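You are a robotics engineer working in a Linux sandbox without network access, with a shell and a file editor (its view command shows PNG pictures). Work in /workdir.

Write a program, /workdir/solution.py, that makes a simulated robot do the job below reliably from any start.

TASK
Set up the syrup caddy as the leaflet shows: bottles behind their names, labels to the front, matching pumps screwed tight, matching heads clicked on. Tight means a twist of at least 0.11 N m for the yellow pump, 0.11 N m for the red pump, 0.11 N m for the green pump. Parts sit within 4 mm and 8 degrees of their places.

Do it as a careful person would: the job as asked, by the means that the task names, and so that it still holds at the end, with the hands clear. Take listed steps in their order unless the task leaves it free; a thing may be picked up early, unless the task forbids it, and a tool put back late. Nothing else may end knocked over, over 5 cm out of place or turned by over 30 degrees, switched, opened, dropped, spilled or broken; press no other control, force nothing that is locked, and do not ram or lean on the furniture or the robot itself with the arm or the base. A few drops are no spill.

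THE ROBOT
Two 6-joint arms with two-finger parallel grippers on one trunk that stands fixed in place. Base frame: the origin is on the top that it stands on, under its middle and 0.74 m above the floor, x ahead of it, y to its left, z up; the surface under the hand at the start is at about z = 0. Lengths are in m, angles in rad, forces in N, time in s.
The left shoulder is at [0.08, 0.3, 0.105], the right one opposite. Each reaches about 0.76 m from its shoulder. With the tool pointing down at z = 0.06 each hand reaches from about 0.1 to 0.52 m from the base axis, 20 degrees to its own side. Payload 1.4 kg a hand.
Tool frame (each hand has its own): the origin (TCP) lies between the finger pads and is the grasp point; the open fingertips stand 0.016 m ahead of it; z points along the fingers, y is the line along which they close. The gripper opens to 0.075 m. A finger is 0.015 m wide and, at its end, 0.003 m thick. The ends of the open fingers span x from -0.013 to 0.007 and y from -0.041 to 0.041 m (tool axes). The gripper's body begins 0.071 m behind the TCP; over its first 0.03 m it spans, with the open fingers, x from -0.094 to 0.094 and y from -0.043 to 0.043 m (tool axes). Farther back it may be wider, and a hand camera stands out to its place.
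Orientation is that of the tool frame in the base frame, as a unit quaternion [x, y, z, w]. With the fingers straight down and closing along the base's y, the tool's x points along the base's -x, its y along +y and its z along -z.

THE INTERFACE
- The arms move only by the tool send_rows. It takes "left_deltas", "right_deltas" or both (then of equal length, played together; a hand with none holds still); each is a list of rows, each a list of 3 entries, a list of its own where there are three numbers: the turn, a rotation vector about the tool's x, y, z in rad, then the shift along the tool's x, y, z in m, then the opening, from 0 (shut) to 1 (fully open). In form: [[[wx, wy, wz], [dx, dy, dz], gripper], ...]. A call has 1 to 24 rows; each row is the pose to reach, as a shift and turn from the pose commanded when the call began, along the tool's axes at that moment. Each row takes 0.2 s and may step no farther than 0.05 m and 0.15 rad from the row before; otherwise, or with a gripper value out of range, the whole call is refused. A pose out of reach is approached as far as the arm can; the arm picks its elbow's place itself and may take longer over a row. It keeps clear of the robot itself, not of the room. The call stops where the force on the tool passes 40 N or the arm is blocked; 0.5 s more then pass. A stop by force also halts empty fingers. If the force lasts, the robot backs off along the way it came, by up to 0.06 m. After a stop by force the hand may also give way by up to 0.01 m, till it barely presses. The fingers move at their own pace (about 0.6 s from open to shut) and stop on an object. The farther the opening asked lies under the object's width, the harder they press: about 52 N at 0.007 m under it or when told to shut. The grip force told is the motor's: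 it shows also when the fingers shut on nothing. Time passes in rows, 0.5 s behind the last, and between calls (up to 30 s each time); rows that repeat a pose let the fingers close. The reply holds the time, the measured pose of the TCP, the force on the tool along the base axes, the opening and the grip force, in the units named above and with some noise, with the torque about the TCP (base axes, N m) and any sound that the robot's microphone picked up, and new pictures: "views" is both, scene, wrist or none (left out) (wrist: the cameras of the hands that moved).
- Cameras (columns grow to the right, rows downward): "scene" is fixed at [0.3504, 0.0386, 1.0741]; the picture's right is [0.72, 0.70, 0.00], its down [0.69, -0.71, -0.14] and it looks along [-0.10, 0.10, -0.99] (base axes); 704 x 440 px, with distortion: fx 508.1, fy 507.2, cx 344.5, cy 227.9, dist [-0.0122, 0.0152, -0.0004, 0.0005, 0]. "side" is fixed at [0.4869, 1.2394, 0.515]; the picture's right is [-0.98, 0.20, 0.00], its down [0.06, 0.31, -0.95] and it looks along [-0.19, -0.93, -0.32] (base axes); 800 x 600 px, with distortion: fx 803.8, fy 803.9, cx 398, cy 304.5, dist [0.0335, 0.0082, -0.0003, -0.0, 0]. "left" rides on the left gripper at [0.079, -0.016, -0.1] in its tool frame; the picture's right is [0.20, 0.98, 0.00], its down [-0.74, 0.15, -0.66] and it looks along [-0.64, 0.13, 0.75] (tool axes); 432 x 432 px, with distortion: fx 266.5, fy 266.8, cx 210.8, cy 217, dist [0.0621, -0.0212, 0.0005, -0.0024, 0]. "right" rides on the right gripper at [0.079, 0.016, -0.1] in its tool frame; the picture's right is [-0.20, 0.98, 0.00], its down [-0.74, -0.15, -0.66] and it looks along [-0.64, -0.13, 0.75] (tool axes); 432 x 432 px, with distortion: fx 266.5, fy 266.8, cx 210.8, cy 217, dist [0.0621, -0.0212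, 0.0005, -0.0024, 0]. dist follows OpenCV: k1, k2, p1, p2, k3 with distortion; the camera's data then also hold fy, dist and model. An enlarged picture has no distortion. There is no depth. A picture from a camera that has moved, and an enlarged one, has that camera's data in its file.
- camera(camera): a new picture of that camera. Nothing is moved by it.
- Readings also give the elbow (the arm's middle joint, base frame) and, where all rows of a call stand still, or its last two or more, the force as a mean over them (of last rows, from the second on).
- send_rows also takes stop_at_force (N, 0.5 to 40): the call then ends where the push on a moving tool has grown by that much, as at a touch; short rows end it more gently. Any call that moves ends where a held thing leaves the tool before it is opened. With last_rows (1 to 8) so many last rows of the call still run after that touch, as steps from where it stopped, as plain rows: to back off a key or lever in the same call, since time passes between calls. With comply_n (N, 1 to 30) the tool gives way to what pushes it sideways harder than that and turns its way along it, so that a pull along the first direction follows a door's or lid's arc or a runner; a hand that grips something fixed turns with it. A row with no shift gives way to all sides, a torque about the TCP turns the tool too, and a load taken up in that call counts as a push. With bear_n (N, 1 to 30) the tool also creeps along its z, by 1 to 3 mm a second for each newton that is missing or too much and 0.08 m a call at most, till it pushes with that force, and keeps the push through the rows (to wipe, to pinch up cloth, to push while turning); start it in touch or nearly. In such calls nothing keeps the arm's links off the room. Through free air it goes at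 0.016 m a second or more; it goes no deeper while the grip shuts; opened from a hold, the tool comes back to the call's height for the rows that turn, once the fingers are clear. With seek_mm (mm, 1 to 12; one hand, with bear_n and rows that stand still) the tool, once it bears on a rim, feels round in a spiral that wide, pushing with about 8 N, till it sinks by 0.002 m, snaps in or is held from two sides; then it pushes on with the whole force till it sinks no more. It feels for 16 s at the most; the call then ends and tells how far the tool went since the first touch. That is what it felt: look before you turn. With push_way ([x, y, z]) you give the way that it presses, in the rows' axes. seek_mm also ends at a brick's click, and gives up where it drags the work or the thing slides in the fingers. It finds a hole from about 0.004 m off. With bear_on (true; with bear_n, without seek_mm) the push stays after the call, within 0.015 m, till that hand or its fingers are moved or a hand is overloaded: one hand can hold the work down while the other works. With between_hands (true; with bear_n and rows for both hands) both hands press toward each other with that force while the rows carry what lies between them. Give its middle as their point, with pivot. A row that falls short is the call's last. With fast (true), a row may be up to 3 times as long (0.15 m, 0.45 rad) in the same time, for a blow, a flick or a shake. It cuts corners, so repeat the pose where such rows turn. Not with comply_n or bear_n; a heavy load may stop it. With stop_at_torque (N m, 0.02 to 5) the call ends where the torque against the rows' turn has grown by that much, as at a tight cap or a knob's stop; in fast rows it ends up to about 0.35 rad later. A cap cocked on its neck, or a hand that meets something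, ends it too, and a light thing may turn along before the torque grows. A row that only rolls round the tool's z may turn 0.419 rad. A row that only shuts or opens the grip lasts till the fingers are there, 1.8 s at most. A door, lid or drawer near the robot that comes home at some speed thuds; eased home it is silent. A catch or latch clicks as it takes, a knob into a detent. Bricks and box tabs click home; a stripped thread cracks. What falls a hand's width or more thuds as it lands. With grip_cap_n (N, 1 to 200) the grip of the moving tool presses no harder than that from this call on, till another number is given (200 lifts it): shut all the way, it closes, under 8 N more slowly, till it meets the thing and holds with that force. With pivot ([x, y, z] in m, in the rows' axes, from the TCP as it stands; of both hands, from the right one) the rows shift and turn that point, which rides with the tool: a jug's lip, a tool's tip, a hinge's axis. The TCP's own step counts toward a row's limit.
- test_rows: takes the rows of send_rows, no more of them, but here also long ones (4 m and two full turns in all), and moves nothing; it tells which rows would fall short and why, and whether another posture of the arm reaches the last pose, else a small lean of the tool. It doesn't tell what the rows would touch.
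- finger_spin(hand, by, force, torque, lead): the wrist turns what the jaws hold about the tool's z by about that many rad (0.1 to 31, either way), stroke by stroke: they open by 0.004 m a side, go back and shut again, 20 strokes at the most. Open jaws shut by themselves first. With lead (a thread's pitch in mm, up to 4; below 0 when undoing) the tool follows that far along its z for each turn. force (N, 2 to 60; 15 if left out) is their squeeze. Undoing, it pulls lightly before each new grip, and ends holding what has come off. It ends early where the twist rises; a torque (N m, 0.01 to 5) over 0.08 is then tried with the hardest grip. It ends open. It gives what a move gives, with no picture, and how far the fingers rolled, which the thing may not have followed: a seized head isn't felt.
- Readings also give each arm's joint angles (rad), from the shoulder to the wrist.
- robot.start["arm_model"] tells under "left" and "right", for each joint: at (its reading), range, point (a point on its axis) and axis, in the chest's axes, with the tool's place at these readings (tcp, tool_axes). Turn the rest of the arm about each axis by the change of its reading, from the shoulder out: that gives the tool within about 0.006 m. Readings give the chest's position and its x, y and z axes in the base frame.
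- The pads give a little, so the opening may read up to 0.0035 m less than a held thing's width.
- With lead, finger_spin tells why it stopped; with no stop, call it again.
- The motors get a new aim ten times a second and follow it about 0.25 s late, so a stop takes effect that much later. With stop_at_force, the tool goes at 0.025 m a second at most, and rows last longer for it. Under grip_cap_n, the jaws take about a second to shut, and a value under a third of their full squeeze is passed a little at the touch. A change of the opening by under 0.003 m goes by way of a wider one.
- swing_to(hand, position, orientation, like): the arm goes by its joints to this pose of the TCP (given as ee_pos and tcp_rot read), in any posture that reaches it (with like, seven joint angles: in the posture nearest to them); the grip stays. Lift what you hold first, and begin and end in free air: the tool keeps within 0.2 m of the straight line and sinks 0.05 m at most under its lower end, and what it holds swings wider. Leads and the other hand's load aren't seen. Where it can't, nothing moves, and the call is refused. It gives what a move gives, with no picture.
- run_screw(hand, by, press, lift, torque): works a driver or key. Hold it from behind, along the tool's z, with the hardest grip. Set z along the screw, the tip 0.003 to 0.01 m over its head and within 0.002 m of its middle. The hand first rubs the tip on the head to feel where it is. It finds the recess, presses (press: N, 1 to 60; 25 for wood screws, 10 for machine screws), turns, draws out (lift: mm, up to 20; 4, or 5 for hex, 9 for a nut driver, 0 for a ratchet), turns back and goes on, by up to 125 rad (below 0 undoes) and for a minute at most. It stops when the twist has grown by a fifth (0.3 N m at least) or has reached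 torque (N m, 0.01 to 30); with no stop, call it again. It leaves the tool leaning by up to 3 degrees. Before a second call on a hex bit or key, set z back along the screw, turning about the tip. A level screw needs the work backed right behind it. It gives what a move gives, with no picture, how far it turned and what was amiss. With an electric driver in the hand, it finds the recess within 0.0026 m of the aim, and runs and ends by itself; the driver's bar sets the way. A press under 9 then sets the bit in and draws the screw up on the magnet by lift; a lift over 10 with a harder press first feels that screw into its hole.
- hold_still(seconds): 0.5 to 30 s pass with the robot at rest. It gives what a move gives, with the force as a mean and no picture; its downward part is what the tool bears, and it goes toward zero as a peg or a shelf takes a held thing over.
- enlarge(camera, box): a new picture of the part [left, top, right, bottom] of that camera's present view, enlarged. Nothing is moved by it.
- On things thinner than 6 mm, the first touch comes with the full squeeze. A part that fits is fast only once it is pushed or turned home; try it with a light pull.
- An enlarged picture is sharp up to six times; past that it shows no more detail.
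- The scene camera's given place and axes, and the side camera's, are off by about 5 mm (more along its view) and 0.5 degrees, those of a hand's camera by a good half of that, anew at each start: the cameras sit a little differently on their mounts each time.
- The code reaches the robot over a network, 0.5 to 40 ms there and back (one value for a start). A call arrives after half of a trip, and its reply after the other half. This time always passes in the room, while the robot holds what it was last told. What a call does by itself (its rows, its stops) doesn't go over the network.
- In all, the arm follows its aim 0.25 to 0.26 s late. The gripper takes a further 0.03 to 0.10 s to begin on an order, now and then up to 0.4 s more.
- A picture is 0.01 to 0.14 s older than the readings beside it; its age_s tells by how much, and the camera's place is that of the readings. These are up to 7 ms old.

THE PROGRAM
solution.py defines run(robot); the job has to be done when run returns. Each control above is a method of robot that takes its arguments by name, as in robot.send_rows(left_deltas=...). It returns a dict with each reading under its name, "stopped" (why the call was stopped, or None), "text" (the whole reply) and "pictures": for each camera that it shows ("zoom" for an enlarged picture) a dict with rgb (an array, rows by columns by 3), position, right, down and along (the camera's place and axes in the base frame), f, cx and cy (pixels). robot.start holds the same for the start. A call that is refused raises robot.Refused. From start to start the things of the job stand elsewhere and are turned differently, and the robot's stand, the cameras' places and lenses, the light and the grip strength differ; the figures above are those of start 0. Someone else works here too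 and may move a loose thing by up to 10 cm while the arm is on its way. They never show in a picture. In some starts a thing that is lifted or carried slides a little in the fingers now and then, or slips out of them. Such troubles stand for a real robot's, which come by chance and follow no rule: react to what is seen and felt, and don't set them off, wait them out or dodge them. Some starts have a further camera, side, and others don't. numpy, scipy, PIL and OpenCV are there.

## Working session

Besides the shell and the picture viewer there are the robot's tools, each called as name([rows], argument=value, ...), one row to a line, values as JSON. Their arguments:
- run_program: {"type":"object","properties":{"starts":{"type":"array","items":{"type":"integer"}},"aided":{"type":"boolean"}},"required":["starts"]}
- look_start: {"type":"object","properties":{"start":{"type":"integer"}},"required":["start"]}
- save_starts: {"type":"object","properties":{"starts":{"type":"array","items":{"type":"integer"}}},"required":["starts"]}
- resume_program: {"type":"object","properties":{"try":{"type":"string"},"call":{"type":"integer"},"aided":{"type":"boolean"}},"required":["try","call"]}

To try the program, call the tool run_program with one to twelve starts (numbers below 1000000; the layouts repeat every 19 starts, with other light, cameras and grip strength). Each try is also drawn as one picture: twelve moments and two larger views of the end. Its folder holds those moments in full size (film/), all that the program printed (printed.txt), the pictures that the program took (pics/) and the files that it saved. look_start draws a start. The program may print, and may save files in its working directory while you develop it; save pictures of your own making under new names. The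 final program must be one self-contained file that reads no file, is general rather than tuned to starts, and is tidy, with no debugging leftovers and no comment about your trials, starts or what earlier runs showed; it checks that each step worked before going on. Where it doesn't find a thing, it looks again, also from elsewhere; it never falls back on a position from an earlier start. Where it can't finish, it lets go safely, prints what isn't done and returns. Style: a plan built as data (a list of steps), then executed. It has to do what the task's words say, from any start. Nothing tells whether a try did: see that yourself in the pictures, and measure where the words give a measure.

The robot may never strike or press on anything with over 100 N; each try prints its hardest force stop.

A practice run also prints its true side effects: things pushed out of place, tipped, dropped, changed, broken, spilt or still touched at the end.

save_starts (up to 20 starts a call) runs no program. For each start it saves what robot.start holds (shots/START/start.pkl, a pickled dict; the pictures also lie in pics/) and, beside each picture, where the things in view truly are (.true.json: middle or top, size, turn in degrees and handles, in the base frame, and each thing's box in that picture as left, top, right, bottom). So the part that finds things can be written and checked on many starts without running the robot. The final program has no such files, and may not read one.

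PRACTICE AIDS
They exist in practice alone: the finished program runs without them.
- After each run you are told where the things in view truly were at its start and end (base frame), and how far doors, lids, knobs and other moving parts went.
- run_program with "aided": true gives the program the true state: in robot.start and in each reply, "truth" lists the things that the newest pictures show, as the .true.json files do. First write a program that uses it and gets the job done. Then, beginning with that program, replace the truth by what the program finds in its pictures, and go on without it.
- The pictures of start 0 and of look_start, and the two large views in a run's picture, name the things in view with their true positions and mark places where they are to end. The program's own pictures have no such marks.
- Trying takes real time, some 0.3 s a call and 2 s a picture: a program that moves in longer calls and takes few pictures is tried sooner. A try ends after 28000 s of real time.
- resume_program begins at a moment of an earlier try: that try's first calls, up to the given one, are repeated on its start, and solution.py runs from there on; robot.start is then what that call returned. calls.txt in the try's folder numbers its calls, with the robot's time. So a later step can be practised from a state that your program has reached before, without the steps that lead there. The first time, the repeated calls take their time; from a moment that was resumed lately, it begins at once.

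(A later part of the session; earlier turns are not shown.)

```bash
cd /workdir/dev/src; cat 60_world.py 65_survey.py
```

```text
# ---------------------------------------------------------------- the table as the robot knows it

MET = 0.45
ENOUGH_POINTS = 10
MARGIN = 0.018
TALLEST = 0.16
MIDDLE = np.array([0.28, 0.0, 0.0])
PARKED = np.array([(heading, *fold, 0, 0) for heading in np.linspace(-2.4, 2.4, 25)
                   for fold in ((-0.65, 1.45, 1.4), (-0.5, 1.35, 1.4), (-0.1, 1.0, 1.4))])

# How surely a thing sits in its place on each kind of thing, and on the table.
SEATS = {'caddy': spread(1.5, 0.5, 0.4, 2), 'stand': spread(0.8, 0.3, 1.5, 0.01), 'bottle': spread(0.6, 1.5, 1.5, 0.01),
         'pump': spread(0.6, 1.5, 2, 3)}
ON_TABLE = spread(2.5, 0.2, 0.2, 3)
ASKEW = spread(2.5, 0.5, 2, 4)


def drift(thing):
    """How a thing may have shifted unnoticed: in the fingers, on its seat or on the table."""
    if isinstance(thing.parent, Arm):
        rolls = {'bottle': (0.6, 4, 0.6), 'pump': (1.5, 5, 1.5), 'head': (2, 5, 5)}[thing.kind]
        pads = lever(thing.local[:3, 3])
        return pads @ np.diag(np.r_[np.array([2.5, 0.3, 3]) * MM, np.array(rolls) * DEG] ** 2) @ pads.T
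    if thing.parent is not None:
        return 2 * SEATS[thing.parent.kind]
    return 2 * (ASKEW if thing.stance in FALLEN or thing.kind == 'pump' else ON_TABLE)


def centrality(spots):
    return np.exp(-(norm(spots - MIDDLE, axis=1) / 0.28) ** 2)


class World:
    """The arms, the cameras and the things, and the ways to look at them and to get about between them."""

    def __init__(self, robot):
        self.robot, self.belief, self.things = robot, Belief(), {}
        self.arms = [Arm(robot, hand, self.belief) for hand in SHOULDERS]
        self.starts = np.array([arm.at[:3, 3] for arm in self.arms])
        self.scene = Body(View(robot.start['pictures']['scene']).told)
        self.belief.reset(self.scene, spread(5, 8, 0.7, 0.6))
        self.fixtures = [Thing('post', local=np.eye(4)), Thing('pole', local=pose(rot(1, -19.2 * DEG), (-0.01, 0, 0.12)))]
        self.random, self.trained, self.done, self.lost = np.random.default_rng(1), set(), set(), set()
        self.slots, self.plates, self.faces = {}, np.full((2, 3), -1), {}

    def add(self, thing, covariance, parent=None):
        """Take up a thing that was found; what was known of it before no longer counts."""
        known = self.things.setdefault(thing.name, thing)
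        self.belief.put(known, parent, thing.at if parent is None else inv(parent.at) @ thing.at, covariance)
        known.stance = thing.stance
        self.forget(known)
        return known

    def forget(self, thing):
        self.done = {(act, name) for act, name in self.done if name != thing.name}
        self.faces[thing.name] = np.full(4, np.nan)

    def lose(self, thing):
        self.belief.put(thing, None, thing.at, ON_TABLE)
        self.forget(thing)
        self.lost.add(self.things.pop(thing.name).name)

    def turn_frame(self, thing, angle):
        """Call another side of a symmetric thing its front; nothing moves by it."""
        turn = pose(rot(2, angle))
        thing.local = thing.local @ turn
        for other in self.things.values():
            if other.parent is thing:
                other.local = turn.T @ other.local

    def beside(self, thing):
        """The things that neither are this one nor ride on it."""
        thing = self.things.get(thing.name, thing)
        return [other for other in self.things.values() if other is not thing and not other.rides_on(thing)]

    def need(self, name):
        if name not in self.things:
            raise Trouble(f'the {name} has not been found')
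        return self.things[name]

    def load_of(self, arm):
        return next((thing for thing in self.things.values() if thing.parent is arm), None)

    def nearest_arm(self, thing):
        return min(self.arms, key=lambda arm: norm(thing.at[:2, 3] - arm.home[:2, 3]))

    def robot_parts(self, but=None):
        return self.fixtures + [part for arm in self.arms if arm is not but for part in arm.links() + [arm.foot]]

    def room(self, arm, opening, without=(), **more):
        things = [thing for thing in self.things.values() if thing not in without and not thing.rides_on(arm)]
        if 'leaflet' in self.things:
            front = level(self.things['leaflet'].at)
            things.append(Thing('wall', local=front @ shift(0, max(place(inv(front), self.starts)[:, 1].max(), 0.1), 0)))
        return Room(arm, things + self.robot_parts(arm), opening, **more)

    def ground(self, step=0.03):
        """Points of the table within the arms' reach and before the leaflet."""
        spots = np.mgrid[-0.06:0.67:step, -0.57:0.58:step, 0:1].reshape(3, -1).T
        if 'leaflet' in self.things:
            spots = spots[place(inv(level(self.things['leaflet'].at)), spots)[:, 1] < 0]
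        gaps = norm(spots[:, None, :2] - [arm.home[:2, 3] for arm in self.arms], axis=-1).min(1)
        return spots[(gaps > 0.05) & (gaps < 0.6)]

    def free_spots(self, thing, later):
        """Places on the table, amid the things and the arms' feet, with room around them now and later."""
        standing = [other for world in (self, later) for other in world.things.values() if other.name != thing.name]
        planes = ConvexHull([body.at[:2, 3] for body in standing + [arm.parent for arm in self.arms]]).equations
        spots = np.mgrid[0:0.6:0.035, -0.6:0.6:0.035, 0:1].reshape(3, -1).T
        spots = spots[(spots[:, :2] @ planes[:, :2].T + planes[:, 2]).max(1) < 0.05]
        for arm in self.arms:
            spots = spots[norm(spots[:, :2] - arm.home[:2, 3], axis=1) > 0.14]
        for other in standing + self.fixtures:
            for solid in other.solids():
                spots = spots[solid.distance(place(inv(other.at), spots + 0.01 * UP)) > 0.055]
        return spots

    def travel(self, arm, goal, opening, floor=0.0):
        """Take the empty hand to a posture."""
        if abs(goal - arm.q).max() > 0.01 or opening != arm.asked:
            room = self.room(arm, max(opening, arm.gap), floor=floor)
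            unsure = np.sqrt(np.linalg.eigvalsh(self.belief.doubt([arm])[:3, :3]).max())
            for margin in (min(MARGIN + unsure, 0.04), MARGIN, MARGIN / 3):
                path = joint_path(room, arm.q, goal, margin)
                if path is not None:
                    break
            else:
                raise Trouble('there is no clear way for the hand')
            arm.asked = opening
            arm.follow(path)

    def park(self, arm, spots=None):
        """Fold the arm up where it leaves most of the table, or of these spots, open from above and to the scene camera."""
        if arm.parked and spots is None:
            return
        spots = self.ground() if spots is None else spots
        postures = PARKED[self.room(arm, FULL_OPENING).clearance(PARKED) > 0.04]
        central = centrality(spots)
        costs = [np.average(hidden(self.scene.at[:3, 3], spots, links) + 0.3 * hidden(10 * UP, spots, links), weights=central)
                 for links in map(arm.links, postures)] + 0.008 * norm(postures - arm.q, axis=1)
        self.travel(arm, postures[np.argmin(costs)], FULL_OPENING, np.clip(arm.at[2, 3] - 0.04, 0, TALLEST))
        arm.parked = True

    def find_fingers(self, arm):
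        """Learn how the camera sits on its hand from where it shows the fingers; tells whether it showed both."""
        view, eye, doubt = self.view(arm.hand), arm.camera.at, self.belief.doubt([arm.camera, arm.fingers])
        guesses = likely_poses(view, eye, arm.fingers, [], [arm.fingers.at], 2 * doubt_between(doubt, eye, arm.fingers.at), 5)
        fit = max((Fit([view], eye, [arm.fingers], doubt, [], 0.015, guess) for guess in guesses), key=lambda fit: fit.merit)
        say('   fingers', round(fit.merit, 2), fit.support)
        if fit.support[arm.fingers.name] > 0.7:
            self.belief.learn([arm.camera, arm.fingers], fit.nudges, fit.covariance)
        return fit.support[arm.fingers.name] > 0.7

    def make_ready(self, arm):
        """Park the other arm and, the first time, learn this arm's errors from a few looks in different postures."""
        for other in self.arms:
            if other is not arm:
                self.park(other)
        if arm in self.trained:
            return
        marks = sorted((self.need('caddy'), self.need('stand')), key=lambda mark: norm(mark.at[:2, 3] - arm.home[:2, 3]))
        sightings = looks = steady = 0
        for near, mark, turn in product((0.22, 0.3), marks, (0.0, 1.2, -1.2, 0.6, -0.6)):
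            top = mark.solids()[0]
            points = place(mark.at, top.centre + top.half * [[-0.8, 0, 1.1], [0, 0, 1.1], [0.8, 0, 1.1]])
            posture = self.viewpoint(arm, points, near=near, far=near + 0.08, turn=turn) if sightings < 3 and looks < 6 else None
            if posture is not None:
                self.travel(arm, posture, FULL_OPENING)
                steady = steady or self.find_fingers(arm)
                sightings += steady and mark in self.look(arm, focus=place(arm.at, np.array([[0, -0.045, 0.02], [0, 0.045, -0.02]])))
                looks += 1
        if sightings < 2:
            arm.forget_errors()
            raise Trouble(f'the {arm.hand} hand does not find its bearings')
        self.trained.add(arm)

    def view(self, name):
        return View(self.robot.camera(camera=name)['pictures'][name])

    def enlarge(self, name, view, camera, points, most):
        """An enlarged view around these points, if that gains anything."""
        pixels = np.clip(view.pixels(camera, points), 0, view.size)
        share = np.clip((np.ptp(pixels, axis=0) / view.size).max() * 1.15 + 0.04, 1 / most, 1)
        if share > 0.75:
            return []
        size = share * view.size
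        corner = np.clip((pixels.min(0) + pixels.max(0) - size) / 2, 0, view.size - size)
        box = np.r_[corner, corner + size].round().astype(int).tolist()
        return [View(self.robot.enlarge(camera=name, box=box)['pictures']['zoom'])]

    def observe(self, eye, views, things, blockers, reach):
        """Fit the things to the views and learn from those that are where they were thought to be."""
        things = list(things)
        while things:
            others = [thing for thing in self.things.values() if thing not in things] + blockers
            fit = Fit(views, eye.at, things, self.belief.doubt([eye, *things]), others, reach)
            met = [thing for thing in things if fit.support[thing.name] >= MET]
            if met == things:
                self.belief.learn([eye, *things], fit.nudges, fit.covariance)
                break
            things = met
        return things

    def track(self, eye, views, thing, blockers, reach):
        """Like observe, for a thing that may have shifted; it is taken to have done so only if that fits clearly better."""
        others, doubt = [other for other in self.things.values() if other is not thing] + blockers, self.belief.doubt([eye, thing])
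        view = sharpest_view(views, eye.at, place(thing.at, thing.solids()[0].middle[None])[0])
        wider = doubt + block_diag(np.zeros((6, 6)), thing.effect() @ drift(thing) @ thing.effect().T)

        def shifted(starts):
            guesses = likely_poses(view, eye.at, thing, others, starts, doubt_between(wider, eye.at, thing.at))
            nearest = [min(starts, key=lambda start: norm(twist(start, guess))) for guess in guesses]
            return [(Fit(views, eye.at, [thing.moved(start)], wider, others, view.span(eye.at, start, 0.0012), guess), start)
                    for start, guess in zip(nearest, guesses)]

        still = Fit(views, eye.at, [thing], doubt, others, reach)
        fit, start = max([(still, thing.at)] + shifted([thing.at]), key=lambda each: each[0].merit + 0.07 * (each[0] is still))
        if thing.stance == 'head' and fit.merit < 0.88:
            best = fit
            fit, start = max([(best, start)] + shifted(spun(thing.at, 20)), key=lambda each: each[0].merit + 0.1 * (each[0] is best))
        if fit.support[thing.name] < MET:
            return []
        if fit is not still:
            thing.local = thing.local @ inv(thing.at) @ start
            self.belief.loosen(thing, drift(thing))
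        self.belief.learn([eye, thing], fit.nudges, fit.covariance)
        return [thing]

    def in_view(self, eye, view, things, blockers):
        """Those things of which the view should show enough."""
        seen, camera = [], eye.at
        for thing in things:
            if (thing.at[:3, 3] - camera[:3, 3]) @ camera[:3, 2] > 0.03:
                others = [other for other in self.things.values() if other is not thing] + blockers
                points = thing.outline(camera[:3, 3], 0.003, others)[0]
                if view.inside(view.pixels(camera, points), 4).sum() >= ENOUGH_POINTS:
                    seen.append(thing)
        return seen

    def look(self, arm, watched=(), focus=None):
        """Look with a hand's camera, closer at the focus points; gives the things that were seen in their places."""
        view = self.view(arm.hand)
        blockers = self.robot_parts(arm)
        parts = [thing for thing in self.things.values() if thing.kind != 'leaflet']
        for thing in parts:
            self.belief.loosen(thing, spread(0.1, 0.05, 0.03, 0.05) * (6 if thing.parent is arm else 1))
        things = self.in_view(arm.camera, view, parts, blockers + [arm.fingers])
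        standing = [thing for thing in things if not thing.rides_on(arm)]
        unsure = np.sqrt(np.linalg.eigvalsh(self.belief.doubt([arm.camera])[3:, 3:]).max())
        if standing and unsure > 0.9 * DEG:
            reach = min(4 * unsure, 0.16)
            camera = aim_camera(view, arm.camera.at, standing, blockers + [arm.fingers], reach, 0.7 * reach)
            self.belief.turn(arm.camera, twist(arm.camera.at, camera)[3:], np.mean([t.at[:3, 3] for t in standing], 0))
        views = [view] + (self.enlarge(arm.hand, view, arm.camera.at, focus, 3) if focus is not None else [])
        seen = self.observe(arm.camera, views, [t for t in things if t not in watched] + [arm.fingers], blockers, 0.05)
        for thing in watched:
            seen += self.track(arm.camera, views, thing, blockers + [arm.fingers], 0.05)
        for thing in seen:
            others = [other for other in self.things.values() if other is not thing] + blockers + [arm.fingers]
            if thing.stance == 'bottle' and thing.parent is not arm:
                scores = [label_score(views, arm.camera.at, thing, face, others) for face in range(4)]
                say('   label', thing.name, thing.stance, np.round(scores, 2), round(yaw_of(thing.at) / DEG))
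                self.faces[thing.name] = np.fmax(self.faces[thing.name], scores)
            elif thing.kind == 'caddy':
                plates = np.array([plate_colours(views, arm.camera.at, thing, side, others) for side in range(2)])
                self.plates = np.where(plates < 0, self.plates, plates)
        return seen

    def viewpoint(self, arm, points, normals=None, near=0.16, far=0.26, turn=None):
        """A clear posture, not far from the present one, whose camera sees many of these points (facing it)."""
        count, middle = 1500, points.mean(0)
        heading = np.arctan2(*(middle - arm.home[:3, 3])[1::-1])
        yaws = heading + (self.random.uniform(-2.0, 2.0, count) if turn is None else turn + self.random.normal(0, 0.2, count))
        tools = tool_pose(np.zeros(3), yaws, self.random.uniform(-10, 45, count) * DEG)
        tipped = rot(2, heading) @ rot(1, -self.random.uniform(0, 30, count) * DEG) @ rot(2, -heading)
        tools = pose(tipped) @ tools
        rays = unit(self.random.normal([-0.33, 0, 0.94], [0.08, 0.15, 0], (count, 3)))
        target = arm.camera.local[:3, 3] + rays * self.random.uniform(near, far, (count, 1))
        tools[:, :3, 3] = middle - np.einsum('nij,nj->ni', tools[:, :3, :3], target)
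        q = arm.joints(tools)
        eyes = (tools @ arm.camera.local)[:, :3, 3]
        facing = np.ones((count, len(points))) if normals is None else \
            np.clip(((unit(eyes[:, None] - points) * normals).sum(-1) - 0.2) / 0.25, 0, 1)
        effort = 0.1 * norm(np.nan_to_num(q - arm.q) * [2, 1, 1, 1, 1, 0.4], axis=1)
        order = np.argsort(effort - facing.mean(1))
        order = order[slack(q[order]) > 0.04][:300]
        order = order[self.room(arm, FULL_OPENING).clearance(q[order]) > 0.03][:40]
        if not len(order):
            return None
        things = list(self.things.values()) + self.fixtures
        shares = np.array([(facing[k] * ~hidden(eyes[k], points, things, 0.0)).mean() for k in order])
        best = (shares - effort[order]).argmax()
        return q[order[best]] if shares[best] > 0 else None


# ---------------------------------------------------------------- finding the things

NAMES = ['leaflet', 'caddy', 'stand'] + [f'{colour} {kind}' for kind in ('bottle', 'pump', 'head') for colour in COLOURS[::-1]]
FOUND = 0.52
STANCE_ODDS = {'bottle': 0.06, 'head': 0.06, 'upturned head': 0.1}
FARTHEST_MOVED = 0.15
UNPLACED = spread(200, 0.2, 0.2, 30)
# How the table is swept for each stance: the step (m), the turn (degrees) and the turn after which it looks the same.
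SWEEPS = {'leaflet': (0.02, 6, 360), 'caddy': (0.012, 6, 180), 'stand': (0.008, 6, 180), 'bottle': (0.008, 18, 90),
          'head': (0.005, 24, 360), 'lying bottle': (0.008, 10, 360), 'lying pump': (0.006, 10, 360),
          'left-side head': (0.005, 20, 360), 'right-side head': (0.005, 20, 360), 'upturned head': (0.005, 24, 360)}


def scene_view(world):
    """The scene camera's picture, made sharper from enlarged parts."""
    view, parts = world.view('scene'), []
    reach = view.pixels(world.scene.at, world.ground())
    for cell in np.ndindex(3, 3):
        low, high = view.size * cell // 3, view.size * np.add(cell, 1) // 3
        if ((reach >= low) & (reach < high)).all(1).any():
            parts.append(View(world.robot.enlarge(camera='scene', box=np.r_[low, high].tolist())['pictures']['zoom']))
    return view.patched(parts, 3)


def perches(world, thing):
    """The places on other things where this one may be found, as those things and poses on them."""
    places = {'bottle': [('caddy', shift(x * SLOT_PITCH, 0, SLOT_FLOOR)) for x in (-1, 0, 1)],
              'pump': [('stand', shift(x * STAND_PITCH, 0, STAND_HEIGHT)) for x in (-1, 0, 1)]
              + [(f'{thing.colour} bottle', shift(0, 0, PUMP_LOOSE))],
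              'head': [(f'{thing.colour} pump', upright(HEAD_SEAT * UP, yaw * DEG)) for yaw in range(0, 360, 30)]}
    return [(world.things[name], local) for name, local in places.get(thing.stance, []) if name in world.things]


def table_poses(world, view, camera, thing, blockers):
    """Rough poses on the table in which the view may show the thing, and how far they may be off."""
    step, turn, period = SWEEPS[thing.stance]
    spots = world.ground(step)
    spots = spots[view.inside(view.pixels(camera, spots), -0.05 * view.f)]
    if thing.name in world.things:
        spots = spots[norm(spots[:, :2] - thing.at[:2, 3], axis=1) < FARTHEST_MOVED]
    for other in world.beside(thing):
        for solid in other.solids():
            spots = spots[solid.distance(place(inv(other.at), spots + 0.002 * UP)) > 0.005]
    if not len(spots):
        return [], None
    rest = pose(rot(0, -LEAFLET_LEAN)) if thing.kind == 'leaflet' else thing.rest()
    stances = upright(np.zeros(3), np.arange(0, period, turn) * DEG) @ rest
    mask = open_pixels(view, camera, blockers + [other for other in world.beside(thing) if other.kind != 'leaflet'])
    method = sweep_print if thing.kind == 'leaflet' else sweep
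    return method(view, camera, thing, spots, stances, step, mask, 10), spread(0.8 * step / MM, 0.2, 0.2, 0.6 * turn)


def sightings(world, view, camera, thing, blockers):
    """Where the view may show the thing: how well it fits there, the thing in that pose and what it stands on."""
    groups = [(base, [base.at @ local], 2 * SEATS[base.kind] + spread(0, 0, 0, 10 * (thing.kind == 'head')))
              for base, local in perches(world, thing)]
    if thing.stance in SWEEPS:
        groups.append((None, *table_poses(world, view, camera, thing, blockers)))
    eye, others, ground = camera[:3, 3], world.beside(thing) + blockers, world.ground()
    ground = ground[view.shows(camera, ground, others)]
    for base, starts, doubt in [group for group in groups if group[1] and len(ground)]:
        table = np.median(logs(view.smooth[view.nearest(view.pixels(camera, ground))]), 0)
        for at in likely_poses(view, camera, thing, others, starts, doubt, min(len(starts), 6)):
            fit = Fit([view], camera, [thing.moved(at)], block_diag(1e-10 * np.eye(6), doubt), others, view.span(camera, at, 0.003))
            found = fit.things[0]
            shown = view.shows(camera, found.outline(eye, 0.003)[0], others).mean()
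            if shown > 0.3 and (not thing.colour or has_colour(view, camera, found, others, table)):
                yield fit.merit - 0.25 * max(0.8 - shown, 0), found, base


def search(world, eye, view, name, blockers):
    """Look for a thing all over the view, and take it up where it is found."""
    thing = world.things.get(name) or Thing(*name.split()[::-1], local=np.eye(4))
    stances = [thing.kind] + [stance for stance in FALLEN if stance.endswith(thing.kind) and name in world.lost]
    seen = [each for stance in stances for each in sightings(world, view, eye.at, thing.moved(thing.at, stance), blockers)]
    say('   search', name, *['%s %.2f %s %s;' % (f.stance[:7], m, b.name if b else '', (f.at[:3, 3] * 1000).round()) for s in stances for m, f, b in sorted([e for e in seen if e[1].stance == s], key=lambda e: -e[0])[:1]])
    merit, found, base = max(seen, key=lambda each: each[0] + STANCE_ODDS.get(each[1].stance, 0), default=(0, None, None))
    if merit < FOUND:
        return
    if name in world.things and thing.kind in ('caddy', 'stand'):
        yaw = yaw_of(thing.at) + wrap(yaw_of(found.at) - yaw_of(thing.at), np.pi)
        world.belief.put(thing, None, upright(found.at[:3, 3], yaw), UNPLACED)
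    else:
        thing = world.add(found, UNPLACED if base is None else 2 * SEATS[base.kind], base)
    if base is None:
        world.observe(eye, [view], [thing], blockers, view.span(eye.at, found.at, 0.003))
        world.belief.loosen(thing, drift(thing) / 2 if thing.colour else 0.5 * ON_TABLE)


def out_of_place(world, eye, view, blockers):
    """The things that the view should show and doesn't."""
    things = world.in_view(eye, view, [thing for thing in world.things.values() if thing.kind != 'leaflet'], blockers)
    missed = []
    for thing in things:
        others = [other for other in world.things.values() if other is not thing] + blockers
        doubt = world.belief.doubt([eye, thing]) + block_diag(np.zeros((6, 6)), spread(1.5, 0.3, 0.3, 2))
        if view.shows(eye.at, thing.outline(eye.at[:3, 3], 0.003)[0], others).mean() > 0.4:
            fit = Fit([view], eye.at, [thing], doubt, others, view.span(eye.at, thing.at, 0.006))
            if fit.support[thing.name] < 0.9 * MET:
                say('   out of place', thing.name, round(fit.support[thing.name], 2))
                missed.append(thing)
    return missed


def take_stock(world, eye, view, blockers, unseen):
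    """Search the view for what is missing; gives the spots that remain unseen, or none if nothing is missing now."""
    for name in NAMES:
        if name not in world.things:
            search(world, eye, view, name, blockers)
    around = unseen[:, None] + 0.025 * np.array([[1, 0, 0.4], [-1, 0, 0.4], [0, 1, 0.4], [0, -1, 0.4]])
    shown = view.shows(eye.at, around.reshape(-1, 3), list(world.things.values()) + blockers).reshape(-1, 4).all(1)
    return unseen[~shown & (len(world.things) < len(NAMES))]


def survey(world):
    """Check where things are and find those that are missing: from above, with the arms aside, then with the hands."""
    for arm in world.arms:
        world.park(arm)
    view = scene_view(world)
    search(world, world.scene, view, 'leaflet', world.robot_parts())
    for thing in out_of_place(world, world.scene, view, world.robot_parts()):
        if thing.kind in ('caddy', 'stand'):
            search(world, world.scene, view, thing.name, world.robot_parts())
    for thing in out_of_place(world, world.scene, view, world.robot_parts()):
        if thing.colour and not any(other.parent is thing for other in world.things.values()):
            world.lose(thing)
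    unseen = take_stock(world, world.scene, view, world.robot_parts(), world.ground())
    if len(unseen):
        covered = unseen[~hidden(world.scene.at[:3, 3], unseen, list(world.things.values()) + world.fixtures)]
        for arm in world.arms if len(covered) else []:
            world.park(arm, covered)
        unseen = take_stock(world, world.scene, scene_view(world), world.robot_parts(), unseen)
    for _ in range(10):
        if not len(unseen):
            break
        apart = norm(unseen[:, None] - unseen, axis=-1) < 0.1
        patch = apart[(apart @ centrality(unseen)).argmax()]
        arm = min(world.arms, key=lambda arm: norm((unseen[patch].mean(0) - arm.home[:3, 3])[:2] + 0.1 * world.random.normal(size=2)))
        posture, unseen = world.viewpoint(arm, unseen[patch] + 0.01 * UP, near=0.28, far=0.4), unseen[~patch]
        if posture is not None:
            world.make_ready(arm)
            world.travel(arm, posture, FULL_OPENING)
            world.look(arm)
            unseen = take_stock(world, arm.camera, world.view(arm.hand), world.robot_parts(arm) + [arm.fingers], unseen)
```

```bash
cd /workdir/dev/src; cat 70_grasps.py 90_plan.py; sed -n 1,200p 80_job.py
```

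```text
# ---------------------------------------------------------------- choosing how to take and to set down

def grasp_set(yaws, tilts, height, depth, aside=0.0):
    """Tool poses in a thing's frame that hold it at that height, so far beyond the TCP, and what each costs.

    With aside, the hand stands off the thing's middle, and the closing fingers slide the thing there.
    """
    yaws, tilts = (np.ravel(grid) * DEG for grid in np.meshgrid(yaws, tilts))
    return tool_pose(height * UP, yaws, tilts) @ shift(0, aside, -depth), 0.6 * abs(tilts) + 0.8 * abs(wrap(yaws, np.pi / 2))


def off_middle(grasp):
    """How far the held thing lies from midway between the fingers."""
    return (inv(grasp) @ shift(0, 0, HEAD_HEIGHT / 2))[1, 3]


def fallen_set(stance, yaws, height, depth):
    """Like grasp_set, for a fallen thing: yaws and height are those over the table."""
    grasps, costs = grasp_set(yaws, range(-40, 46, 5), height, depth)
    grasps = inv(FALLEN[stance]) @ grasps
    return grasps, 0.3 * costs + np.arccos(-grasps[:, 2, 2])


class Handling:
    """How a thing in some stance is held: its grasps, further sets to get it out of a corner, and the heights for them.

    tips are the turns (heading of a level axis and angle, in degrees) after which a fallen thing settles nearer upright.
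    """

    def __init__(self, usual, cramped=(), *, width, opening, squeeze, hover=0.04, lift=0.03, drop=0.03, tips=()):
        (self.grasps, self.costs), self.sets = usual, [usual, *cramped]
        self.width, self.opening, self.squeeze = width, opening, squeeze
        self.hover, self.lift, self.drop = hover, lift, drop
        self.tips = [pose(rot(0, angle * DEG) @ rot(2, -heading * DEG)) for heading, angle in tips]

    def opening_for(self, grasp):
        return self.opening + 1.3 * abs(off_middle(grasp))


HANDLING = {
    'bottle': Handling(grasp_set(range(0, 360, 90), range(-20, 41, 10), 0.078, 0.0),
                       [grasp_set(range(0, 360, 90), range(-35, 61, 5), 0.078, 0.006)],
                       width=0.05, opening=0.068, squeeze=FULL_SQUEEZE, hover=0.075, lift=0.015, drop=0.04),
    'pump': Handling(grasp_set([0], range(10, 51, 5), 0.0135, 0.008),
                     width=0.0346, opening=0.052, squeeze=20, lift=0.104, drop=0.112),
    'head': Handling(grasp_set([55, 66, 78, 90, 102, 114, 125, -108, -90, -72], [-35, -25, -15, -7, 0, 8, 14, 20, 30, 40], 0.0125, 0.008),
                     [grasp_set(np.r_[24:157:6, -138:-41:6], range(-38, 49, 3), 0.0125, 0.0135, aside)
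                      for aside in (0, -0.007, 0.007, -0.014, 0.014)],
                     width=0.024, opening=0.044, squeeze=12, lift=0.015, drop=0.018),
    'lying bottle': Handling(fallen_set('lying bottle', [0, 180], 0.028, 0.004),
                             width=0.05, opening=0.068, squeeze=FULL_SQUEEZE, hover=0.075, tips=[(90, -90)]),
    'lying pump': Handling(fallen_set('lying pump', [0, 180], 0.019, 0.008),
                           width=0.0346, opening=0.052, squeeze=20, drop=0.112),
    'left-side head': Handling(fallen_set('left-side head', [90, -90], 0.018, 0.014),
                               width=0.021, opening=0.032, squeeze=12, tips=[(90, -57)]),
    'right-side head': Handling(fallen_set('right-side head', [90, -90], 0.018, 0.014),
                                width=0.021, opening=0.032, squeeze=12, tips=[(90, 57)]),
    'upturned head': Handling(fallen_set('upturned head', [55, 125, -55, -125], 0.014, 0.012),
                              width=0.024, opening=0.044, squeeze=12, tips=[(35, -75), (-35, -75)]),
}
STRETCHED = 0.6
LEEWAY = 0.02
COLLAR_GRASPS = grasp_set([0], [0, 8, 16, 24], 0.0118, 0.008)[0]


def rate(world, arm, thing, grasps, poses, height):
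    """The cost of each grasp with the thing at each pose and up to that height over it; infinite if it can't be."""
    room = world.room(arm, HANDLING[thing.stance].opening_for(grasps[0]), without=[thing], leeway=LEEWAY)
    tools = (poses[None] @ grasps[:, None]).reshape(-1, 4, 4)
    lifts = np.r_[0, np.linspace(0.006, height, int(height / 0.04) + 2)]
    q = arm.joints(raised(tools[:, None], lifts))
    spare = slack(q).min(1)
    gaps, able = np.full(len(tools), FAR), (spare > 0.035) & (q[:, :, 2].min(1) > STRETCHED)
    for k, lift in enumerate(lifts):
        gaps[able] = np.minimum(gaps[able], room.clearance(q[able, k]) + 0.006 * (lift == 0))
        able &= gaps > 0.0055
    above = arm.joints(raised(tools[able], HANDLING[thing.stance].hover))
    able[able] = (slack(above) <= 0) | (room.clearance(above) > 0.0055)
    costs = 2 * (1 - np.minimum(gaps / 0.016, 1)) ** 2 + (1 - np.clip(spare / 0.2, 0, 1)) ** 2 \
        + 0.1 * abs(q[:, 0, 5]) + 0.5 * abs(q[:, 0, 4]) + 40 * np.maximum(0.025 - arm.guard_gap(q[:, 0]), 0)
    return np.where(able, costs, np.inf).reshape(len(grasps), len(poses))


Move = namedtuple('Move', 'arm grasp opening source target lift drop cost')


def approach(arm, tool, height):
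    """Postures from the tool's pose straight up to that height."""
    return arm.eased(raised(tool, np.linspace(0, height, int(height / 0.004) + 2)))


def allowed(arm, tool):
    """Whether the robot would let the hand come down to that pose."""
    return all(arm.allows(arm.frames(q)[-1]) for q in approach(arm, tool, 0.04)[::5])


def workable(world, thing, move):
    """Whether the hand gets down to the thing, and the thing from there to its target."""
    arm, handling, hold = move.arm, HANDLING[thing.stance], inv(move.grasp)
    for at, opening in ((move.source, move.opening), (move.target, handling.opening)):
        way = approach(arm, at @ move.grasp, handling.hover)
        if world.room(arm, opening, without=[thing], leeway=LEEWAY).clearance(way[2:]).min() < 0.004 or not allowed(arm, at @ move.grasp):
            return False
    room = world.room(arm, handling.width, without=[thing], load=thing, hold=hold)
    ends = raised(move.source, move.lift), raised(move.target, move.drop)
    return load_path(room, thing, hold, *ends, MARGIN / 2, 120) is not None


def direct_move(world, thing, sources, targets, lift, drop):
    """The best move from one of the sources to one of the targets, or None."""
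    handling, moves = HANDLING[thing.stance], []
    for arm in world.arms:
        far = 4 * norm(targets[0, :2, 3] - arm.home[:2, 3])
        for grasp, cost, take in zip(handling.grasps, handling.costs, rate(world, arm, thing, handling.grasps, sources, lift)):
            if np.isfinite(take.min()):
                put = rate(world, arm, thing, grasp[None], targets, drop)[0]
                moves.append(Move(arm, grasp, handling.opening, sources[take.argmin()], targets[put.argmin()], lift, drop,
                                  take.min() + put.min() + cost + far))
    return first_workable(world, thing, moves)


def first_workable(world, thing, moves):
    moves = sorted((move for move in moves if np.isfinite(move.cost)), key=lambda move: move.cost + 0.1 * world.random.random())
    return next((move for move in moves[:6] if workable(world, thing, move)), None)


def detour(world, thing, sources, targets, lift, drop, later=None):
    """The best move to a free spot from which the target can be reached, now or in a later world; or None."""
    handling, later = HANDLING[thing.stance], later or world
    spots = world.free_spots(thing, later)
    poses = (pose(p=spots)[:, None] @ spun(np.eye(4), 30)).reshape(-1, 4, 4) @ thing.rest()
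    onward, moves = np.full(len(poses), np.inf), []
    for arm in world.arms:
        ending = rate(later, arm, thing, handling.grasps, targets, drop).min(1) + handling.costs
        ending += 4 * norm(targets[0, :2, 3] - arm.home[:2, 3])
        for k in [k for k in np.argsort(ending)[:4] if np.isfinite(ending[k])]:
            onward = np.minimum(onward, ending[k] + rate(later, arm, thing, handling.grasps[[k]], poses, handling.lift)[0])
    onward += 1.5 * norm(poses[:, :2, 3] - sources[0, :2, 3], axis=1)
    best = np.argsort(onward)[:min(160, np.isfinite(onward).sum())]
    for arm in world.arms if len(best) and thing.stance != 'pump' else []:
        takes = []
        for rank, (grasps, costs) in enumerate(handling.sets):
            taking = rate(world, arm, thing, grasps, sources, lift)
            takes += zip(taking.min(1) + 0.5 * costs + 0.7 * min(rank, 2), grasps, sources[taking.argmin(1)])
        takes = sorted((take for take in takes if np.isfinite(take[0])), key=lambda take: take[0] + 0.2 * world.random.random())
        for cost, grasp, source in islice((take for take in takes[:300] if allowed(arm, take[2] @ take[1])), 10):
            centred = grasp @ shift(0, off_middle(grasp), 0)
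            costs = cost + rate(world, arm, thing, centred[None], poses[best], handling.lift)[0] + onward[best]
            moves.append(Move(arm, centred, handling.opening_for(grasp), source @ grasp @ inv(centred), poses[best[costs.argmin()]],
                              lift, handling.lift, costs.min()))
    return first_workable(world, thing, moves)


# ---------------------------------------------------------------- the plan

# Steps run in the order of their stages; after names the act and the thing that have to be done first.
Step = namedtuple('Step', 'stage words act name after')
PLAN = [
    Step(0, 'raise the hands', raise_hands, None, None),
    Step(1, 'find everything', find_everything, None, None),
    Step(2, 'read the names on the caddy', read_names, 'caddy', None),
    *[Step(3, f'get the {c} head within reach', free_head, f'{c} head', (read_names, 'caddy')) for c in COLOURS],
    *[Step(4, f'stand the {c} bottle behind its name', stand_bottle, f'{c} bottle', (read_names, 'caddy')) for c in COLOURS],
    *[step for c in COLOURS for step in (
        Step(5, f'put the {c} pump into its bottle', insert_pump, f'{c} pump', (stand_bottle, f'{c} bottle')),
        Step(5, f'screw the {c} pump tight', screw_pump, f'{c} pump', (insert_pump, f'{c} pump')))],
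    *[Step(6, f'click the {c} head on', click_head, f'{c} head', (screw_pump, f'{c} pump')) for c in COLOURS],
    Step(7, 'look the caddy over', check_caddy, None, None),
]
TRIES = 5


def recover(world):
    """Empty and park the hands, then see anew where everything is."""
    for act in [lambda arm=arm: free_hand(world, arm) for arm in world.arms] + [lambda: survey(world)]:
        try:
            act()
        except (Trouble, world.robot.Refused) as trouble:
            print(f'While clearing up: {trouble}.')


def execute(world):
    tries = Counter()
    while True:
        ready = [step for step in PLAN if (step.act, step.name) not in world.done and tries[step] < TRIES
                 and (step.after is None or step.after in world.done)]
        if not ready:
            break
        step = min(ready, key=lambda step: (step.stage, tries[step]))
        tries[step] += 1
        say('STEP', step.words, len(world.robot.L))
        try:
            step.act(world, step.name)
            world.done.add((step.act, step.name))
        except (Trouble, world.robot.Refused) as trouble:
            print(f'Could not {step.words}: {trouble}.', len(world.robot.L))
            say('TROUBLE', trouble)
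            recover(world)
    for arm in world.arms:
        world.park(arm)
    left = [step.words for step in PLAN if (step.act, step.name) not in world.done and step.act is not free_head]
    print('Not done: ' + '; '.join(left) + '.' if left else 'The caddy is set up.')


# ---------------------------------------------------------------- taking, carrying and setting down

def corners(thing):
    return place(thing.at, np.vstack([solid.points for solid in thing.solids()]))


def seat(world, thing):
    """What the thing belongs on, and its pose there."""
    caddy = world.need('caddy')
    if thing.kind == 'bottle':
        return caddy, shift(world.slots[thing.colour], 0, SLOT_FLOOR)
    if thing.kind == 'pump':
        return world.need(f'{thing.colour} bottle'), shift(0, 0, PUMP_LOOSE)
    pump = world.need(f'{thing.colour} pump')
    return pump, upright(HEAD_SEAT * UP, yaw_of(caddy.at) - yaw_of(pump.at))


def seat_pose(world, thing):
    base, local = seat(world, thing)
    return level(base.at @ local)


def tipped_poses(world, thing):
    """A fallen thing's poses on free spots near it, tipped toward upright."""
    spots = world.free_spots(thing, world)
    spots = spots[np.argsort(norm(spots - thing.at[:3, 3], axis=1))[:48:2]]
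    tipped = [tip @ thing.rest() for tip in HANDLING[thing.stance].tips]
    tipped = [raised(at, -corners(thing.moved(at))[:, 2].min() + thing.solids()[0].radius) for at in tipped]
    return (pose(p=spots)[:, None, None] @ spun(np.eye(4), 20)[:, None] @ tipped).reshape(-1, 4, 4)


def errand(world, thing):
    """The poses in which the thing may be taken and set where it goes next, and the heights that free it from both."""
    handling, source = HANDLING[thing.stance], thing.resting(thing.at)
    sources = spun(source) if thing.stance == 'pump' else source[None]
    if handling.tips:
        targets = tipped_poses(world, thing)
    else:
        targets = spun(seat_pose(world, thing)) if thing.kind == 'pump' else seat_pose(world, thing)[None]
    return sources, targets, handling.lift if thing.at[2, 3] < 0.004 or thing.kind == 'pump' else handling.drop, handling.drop


def holds(arm, thing):
    return -0.0045 < arm.gap - HANDLING[thing.stance].width < 0.002


def see(world, arm, things, focus=None):
    """Look at these things with the hand's camera; they have to be near where they were thought to be."""
    for _ in range(2):
        seen = world.look(arm, things, np.vstack([corners(thing) for thing in things]) if focus is None else focus)
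        missed = [thing for thing in things if thing not in seen]
        if not missed:
            return
        for thing in missed:
            world.belief.loosen(thing, 4 * drift(thing))
    for thing in missed:
        if thing.colour and thing.parent is None:
            world.lose(thing)
    raise Trouble(f'the {missed[0].name} is not where it was thought to be')


def close_in(world, thing, move):
    """Come down on the thing, watching it, and shut the fingers on it; gives the grasp aimed at and the hand's miss of it."""
    arm, handling = move.arm, HANDLING[thing.stance]
    world.make_ready(arm)
    grasp = inv(thing.at) @ move.source @ move.grasp
    world.travel(arm, approach(arm, thing.at @ grasp, handling.hover)[-1], move.opening)
    see(world, arm, [thing])
    way_down = approach(arm, thing.at @ grasp, handling.hover)[::-1]
    if world.room(arm, move.opening, without=[thing], leeway=LEEWAY).clearance(way_down[:-2]).min() < 0.001:
        raise Trouble(f'the hand does not get down to the {thing.name}')
    arm.follow(way_down[:-2], 0.02)
    see(world, arm, [thing])
    arm.settle(thing.at @ grasp, 0.0012)
    between_pads = twist(np.eye(4), inv(arm.at) @ thing.at @ grasp) * [1, 0, 1, 0, 1, 0]
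    arm.grip(handling.width - 0.009, handling.squeeze)
    if not holds(arm, thing):
        raise Trouble(f'the fingers missed the {thing.name}')
    return grasp, between_pads


def take(world, thing, move):
    """Grasp the thing and lift it clear of what it stood on."""
    arm = move.arm
    grasp, between_pads = close_in(world, thing, move)
    thing.origin = thing.resting(thing.at @ grasp @ inv(move.grasp)), move.lift
    own = np.kron(np.eye(2), move.grasp[:3, :3])
    world.belief.put(thing, arm, nudge(np.eye(4), between_pads) @ inv(move.grasp),
                     own.T @ spread(0.6, 0.6, 0.6, 10 if thing.kind == 'head' else 0.6) @ own)
    arm.follow(arm.joints(raised(arm.at, np.linspace(0, move.lift, 12))), 0.015)
    see(world, arm, [thing])


def carry(world, arm, thing, goal):
    """Take the held thing to a pose in free air."""
    room = world.room(arm, arm.gap, load=thing, hold=thing.local)
    for margin in (MARGIN, MARGIN / 2, MARGIN / 4):
        path = load_path(room, thing, thing.local, thing.at, goal, margin)
        if path is not None:
            return arm.follow(path, 0.025)
    raise Trouble(f'there is no clear way for the {thing.name}')


def lower(arm, thing, goal, force=0.0):
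    """Move the held thing straight to a pose; tells how far it stayed above it."""
    path = arm.joints(between(thing.at, goal, 0.004) @ inv(thing.local))
    if slack(path).min() < 0:
        raise Trouble(f'the arm does not reach with the {thing.name}')
    arm.follow(np.vstack([path, arm.straining(path[-1], force)]), 0.008, free=False)
    return thing.at[2, 3] - goal[2, 3]


def feel_way(arm, thing, goal, radius, wag):
    """Let the held thing, resting on a rim, circle and wag about its goal so that it finds the way down."""
    turns = np.linspace(0, 6 * np.pi, 60)
    width = np.minimum(turns / turns[-1] * 1.5, (turns[-1] - turns) / 1.5).clip(0, 1)
    circles = np.c_[radius * np.cos(turns), radius * np.sin(turns), np.zeros((60, 3)), wag * np.sin(1.7 * turns)]
    arm.follow(arm.joints(nudge(goal, circles * width[:, None]) @ inv(thing.local)), 0.6 * radius, free=False)
    say('   feel', thing.name, round(1000 * (thing.at[2, 3] - goal[2, 3]), 1))
    return thing.at[2, 3] - goal[2, 3]


def let_go(world, arm, thing, base, local):
    """Open the hand and raise it; a finger that lies under the thing is drawn out first."""
    handling = HANDLING[thing.stance]
    arm.grip(handling.opening)
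    world.belief.put(thing, base, local, 2 * ON_TABLE if base is None else SEATS[base.kind])
    world.belief.loosen(world.things['caddy'], spread(0.7, 0, 0, 0.3))
    thing.stance = thing.stance if base is None else thing.kind
    if abs(arm.at[2, 1]) > 0.5:
        arm.follow(arm.joints(between(arm.at, arm.at @ shift(0, 0, -0.03), 0.004)), 0.005)
    arm.follow(approach(arm, arm.at, handling.hover), 0.02)


def set_down(world, arm, thing, spot, drop):
    """Leave the held thing on a free place."""
    carry(world, arm, thing, raised(spot, drop))
    world.look(arm, [thing], corners(thing))
    arm.settle(raised(spot, drop), 0.0012, thing)
    lower(arm, thing, raised(spot, -0.0015))
    let_go(world, arm, thing, None, spot)


def shift_aside(world, thing, move):
    take(world, thing, move)
    set_down(world, move.arm, thing, move.target, move.drop)
    see(world, move.arm, [thing])


def choose(world, find_move):
    """A move from that function, found with the arms out of each other's way and with its arm's errors known."""
    move = find_move()
    if not move and not all(arm.parked for arm in world.arms):
        for arm in world.arms:
            world.park(arm)
        move = find_move()
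    while move and move.arm not in world.trained:
        world.make_ready(move.arm)
        move = choose(world, find_move)
    return move


def bring(world, thing):
    """Get the thing into a hand and over its target, setting it down on the way if the grasp has to change."""
    for _ in range(3):
        move = choose(world, lambda: direct_move(world, thing, *errand(world, thing)))
        if move:
            take(world, thing, move)
            carry(world, move.arm, thing, raised(move.target, move.drop))
            return move
        move = choose(world, lambda: detour(world, thing, *errand(world, thing)))
        if not move:
            break
        shift_aside(world, thing, move)
    raise Trouble(f'no hand can take the {thing.name} to its place')


def make_sure(world, thing):
    """Look from near how a thing rests that was lost and has been found again."""
    arm = aim_at(world, corners(thing)[::8] + 0.01 * UP)
    world.look(arm)
    view = world.view(arm.hand)
    view = [view, *world.enlarge(arm.hand, view, arm.camera.at, np.vstack([corners(thing) + way for way in 0.03 * np.eye(3) - 0.015]), 2)][-1]
    search(world, arm.camera, view, thing.name, world.robot_parts(arm) + [arm.fingers])
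    world.lost.discard(thing.name)


def ready_to_take(world, name):
    """The thing of that name; a bottle or a head that has fallen is first turned back onto its base."""
    for _ in range(4):
        thing = world.need(name)
        if name in world.lost and thing.parent is None:
            make_sure(world, thing)
        if not HANDLING[thing.stance].tips:
            return thing
        move = bring(world, thing)
        set_down(world, move.arm, thing, move.target, move.drop)
        world.lose(thing)
```

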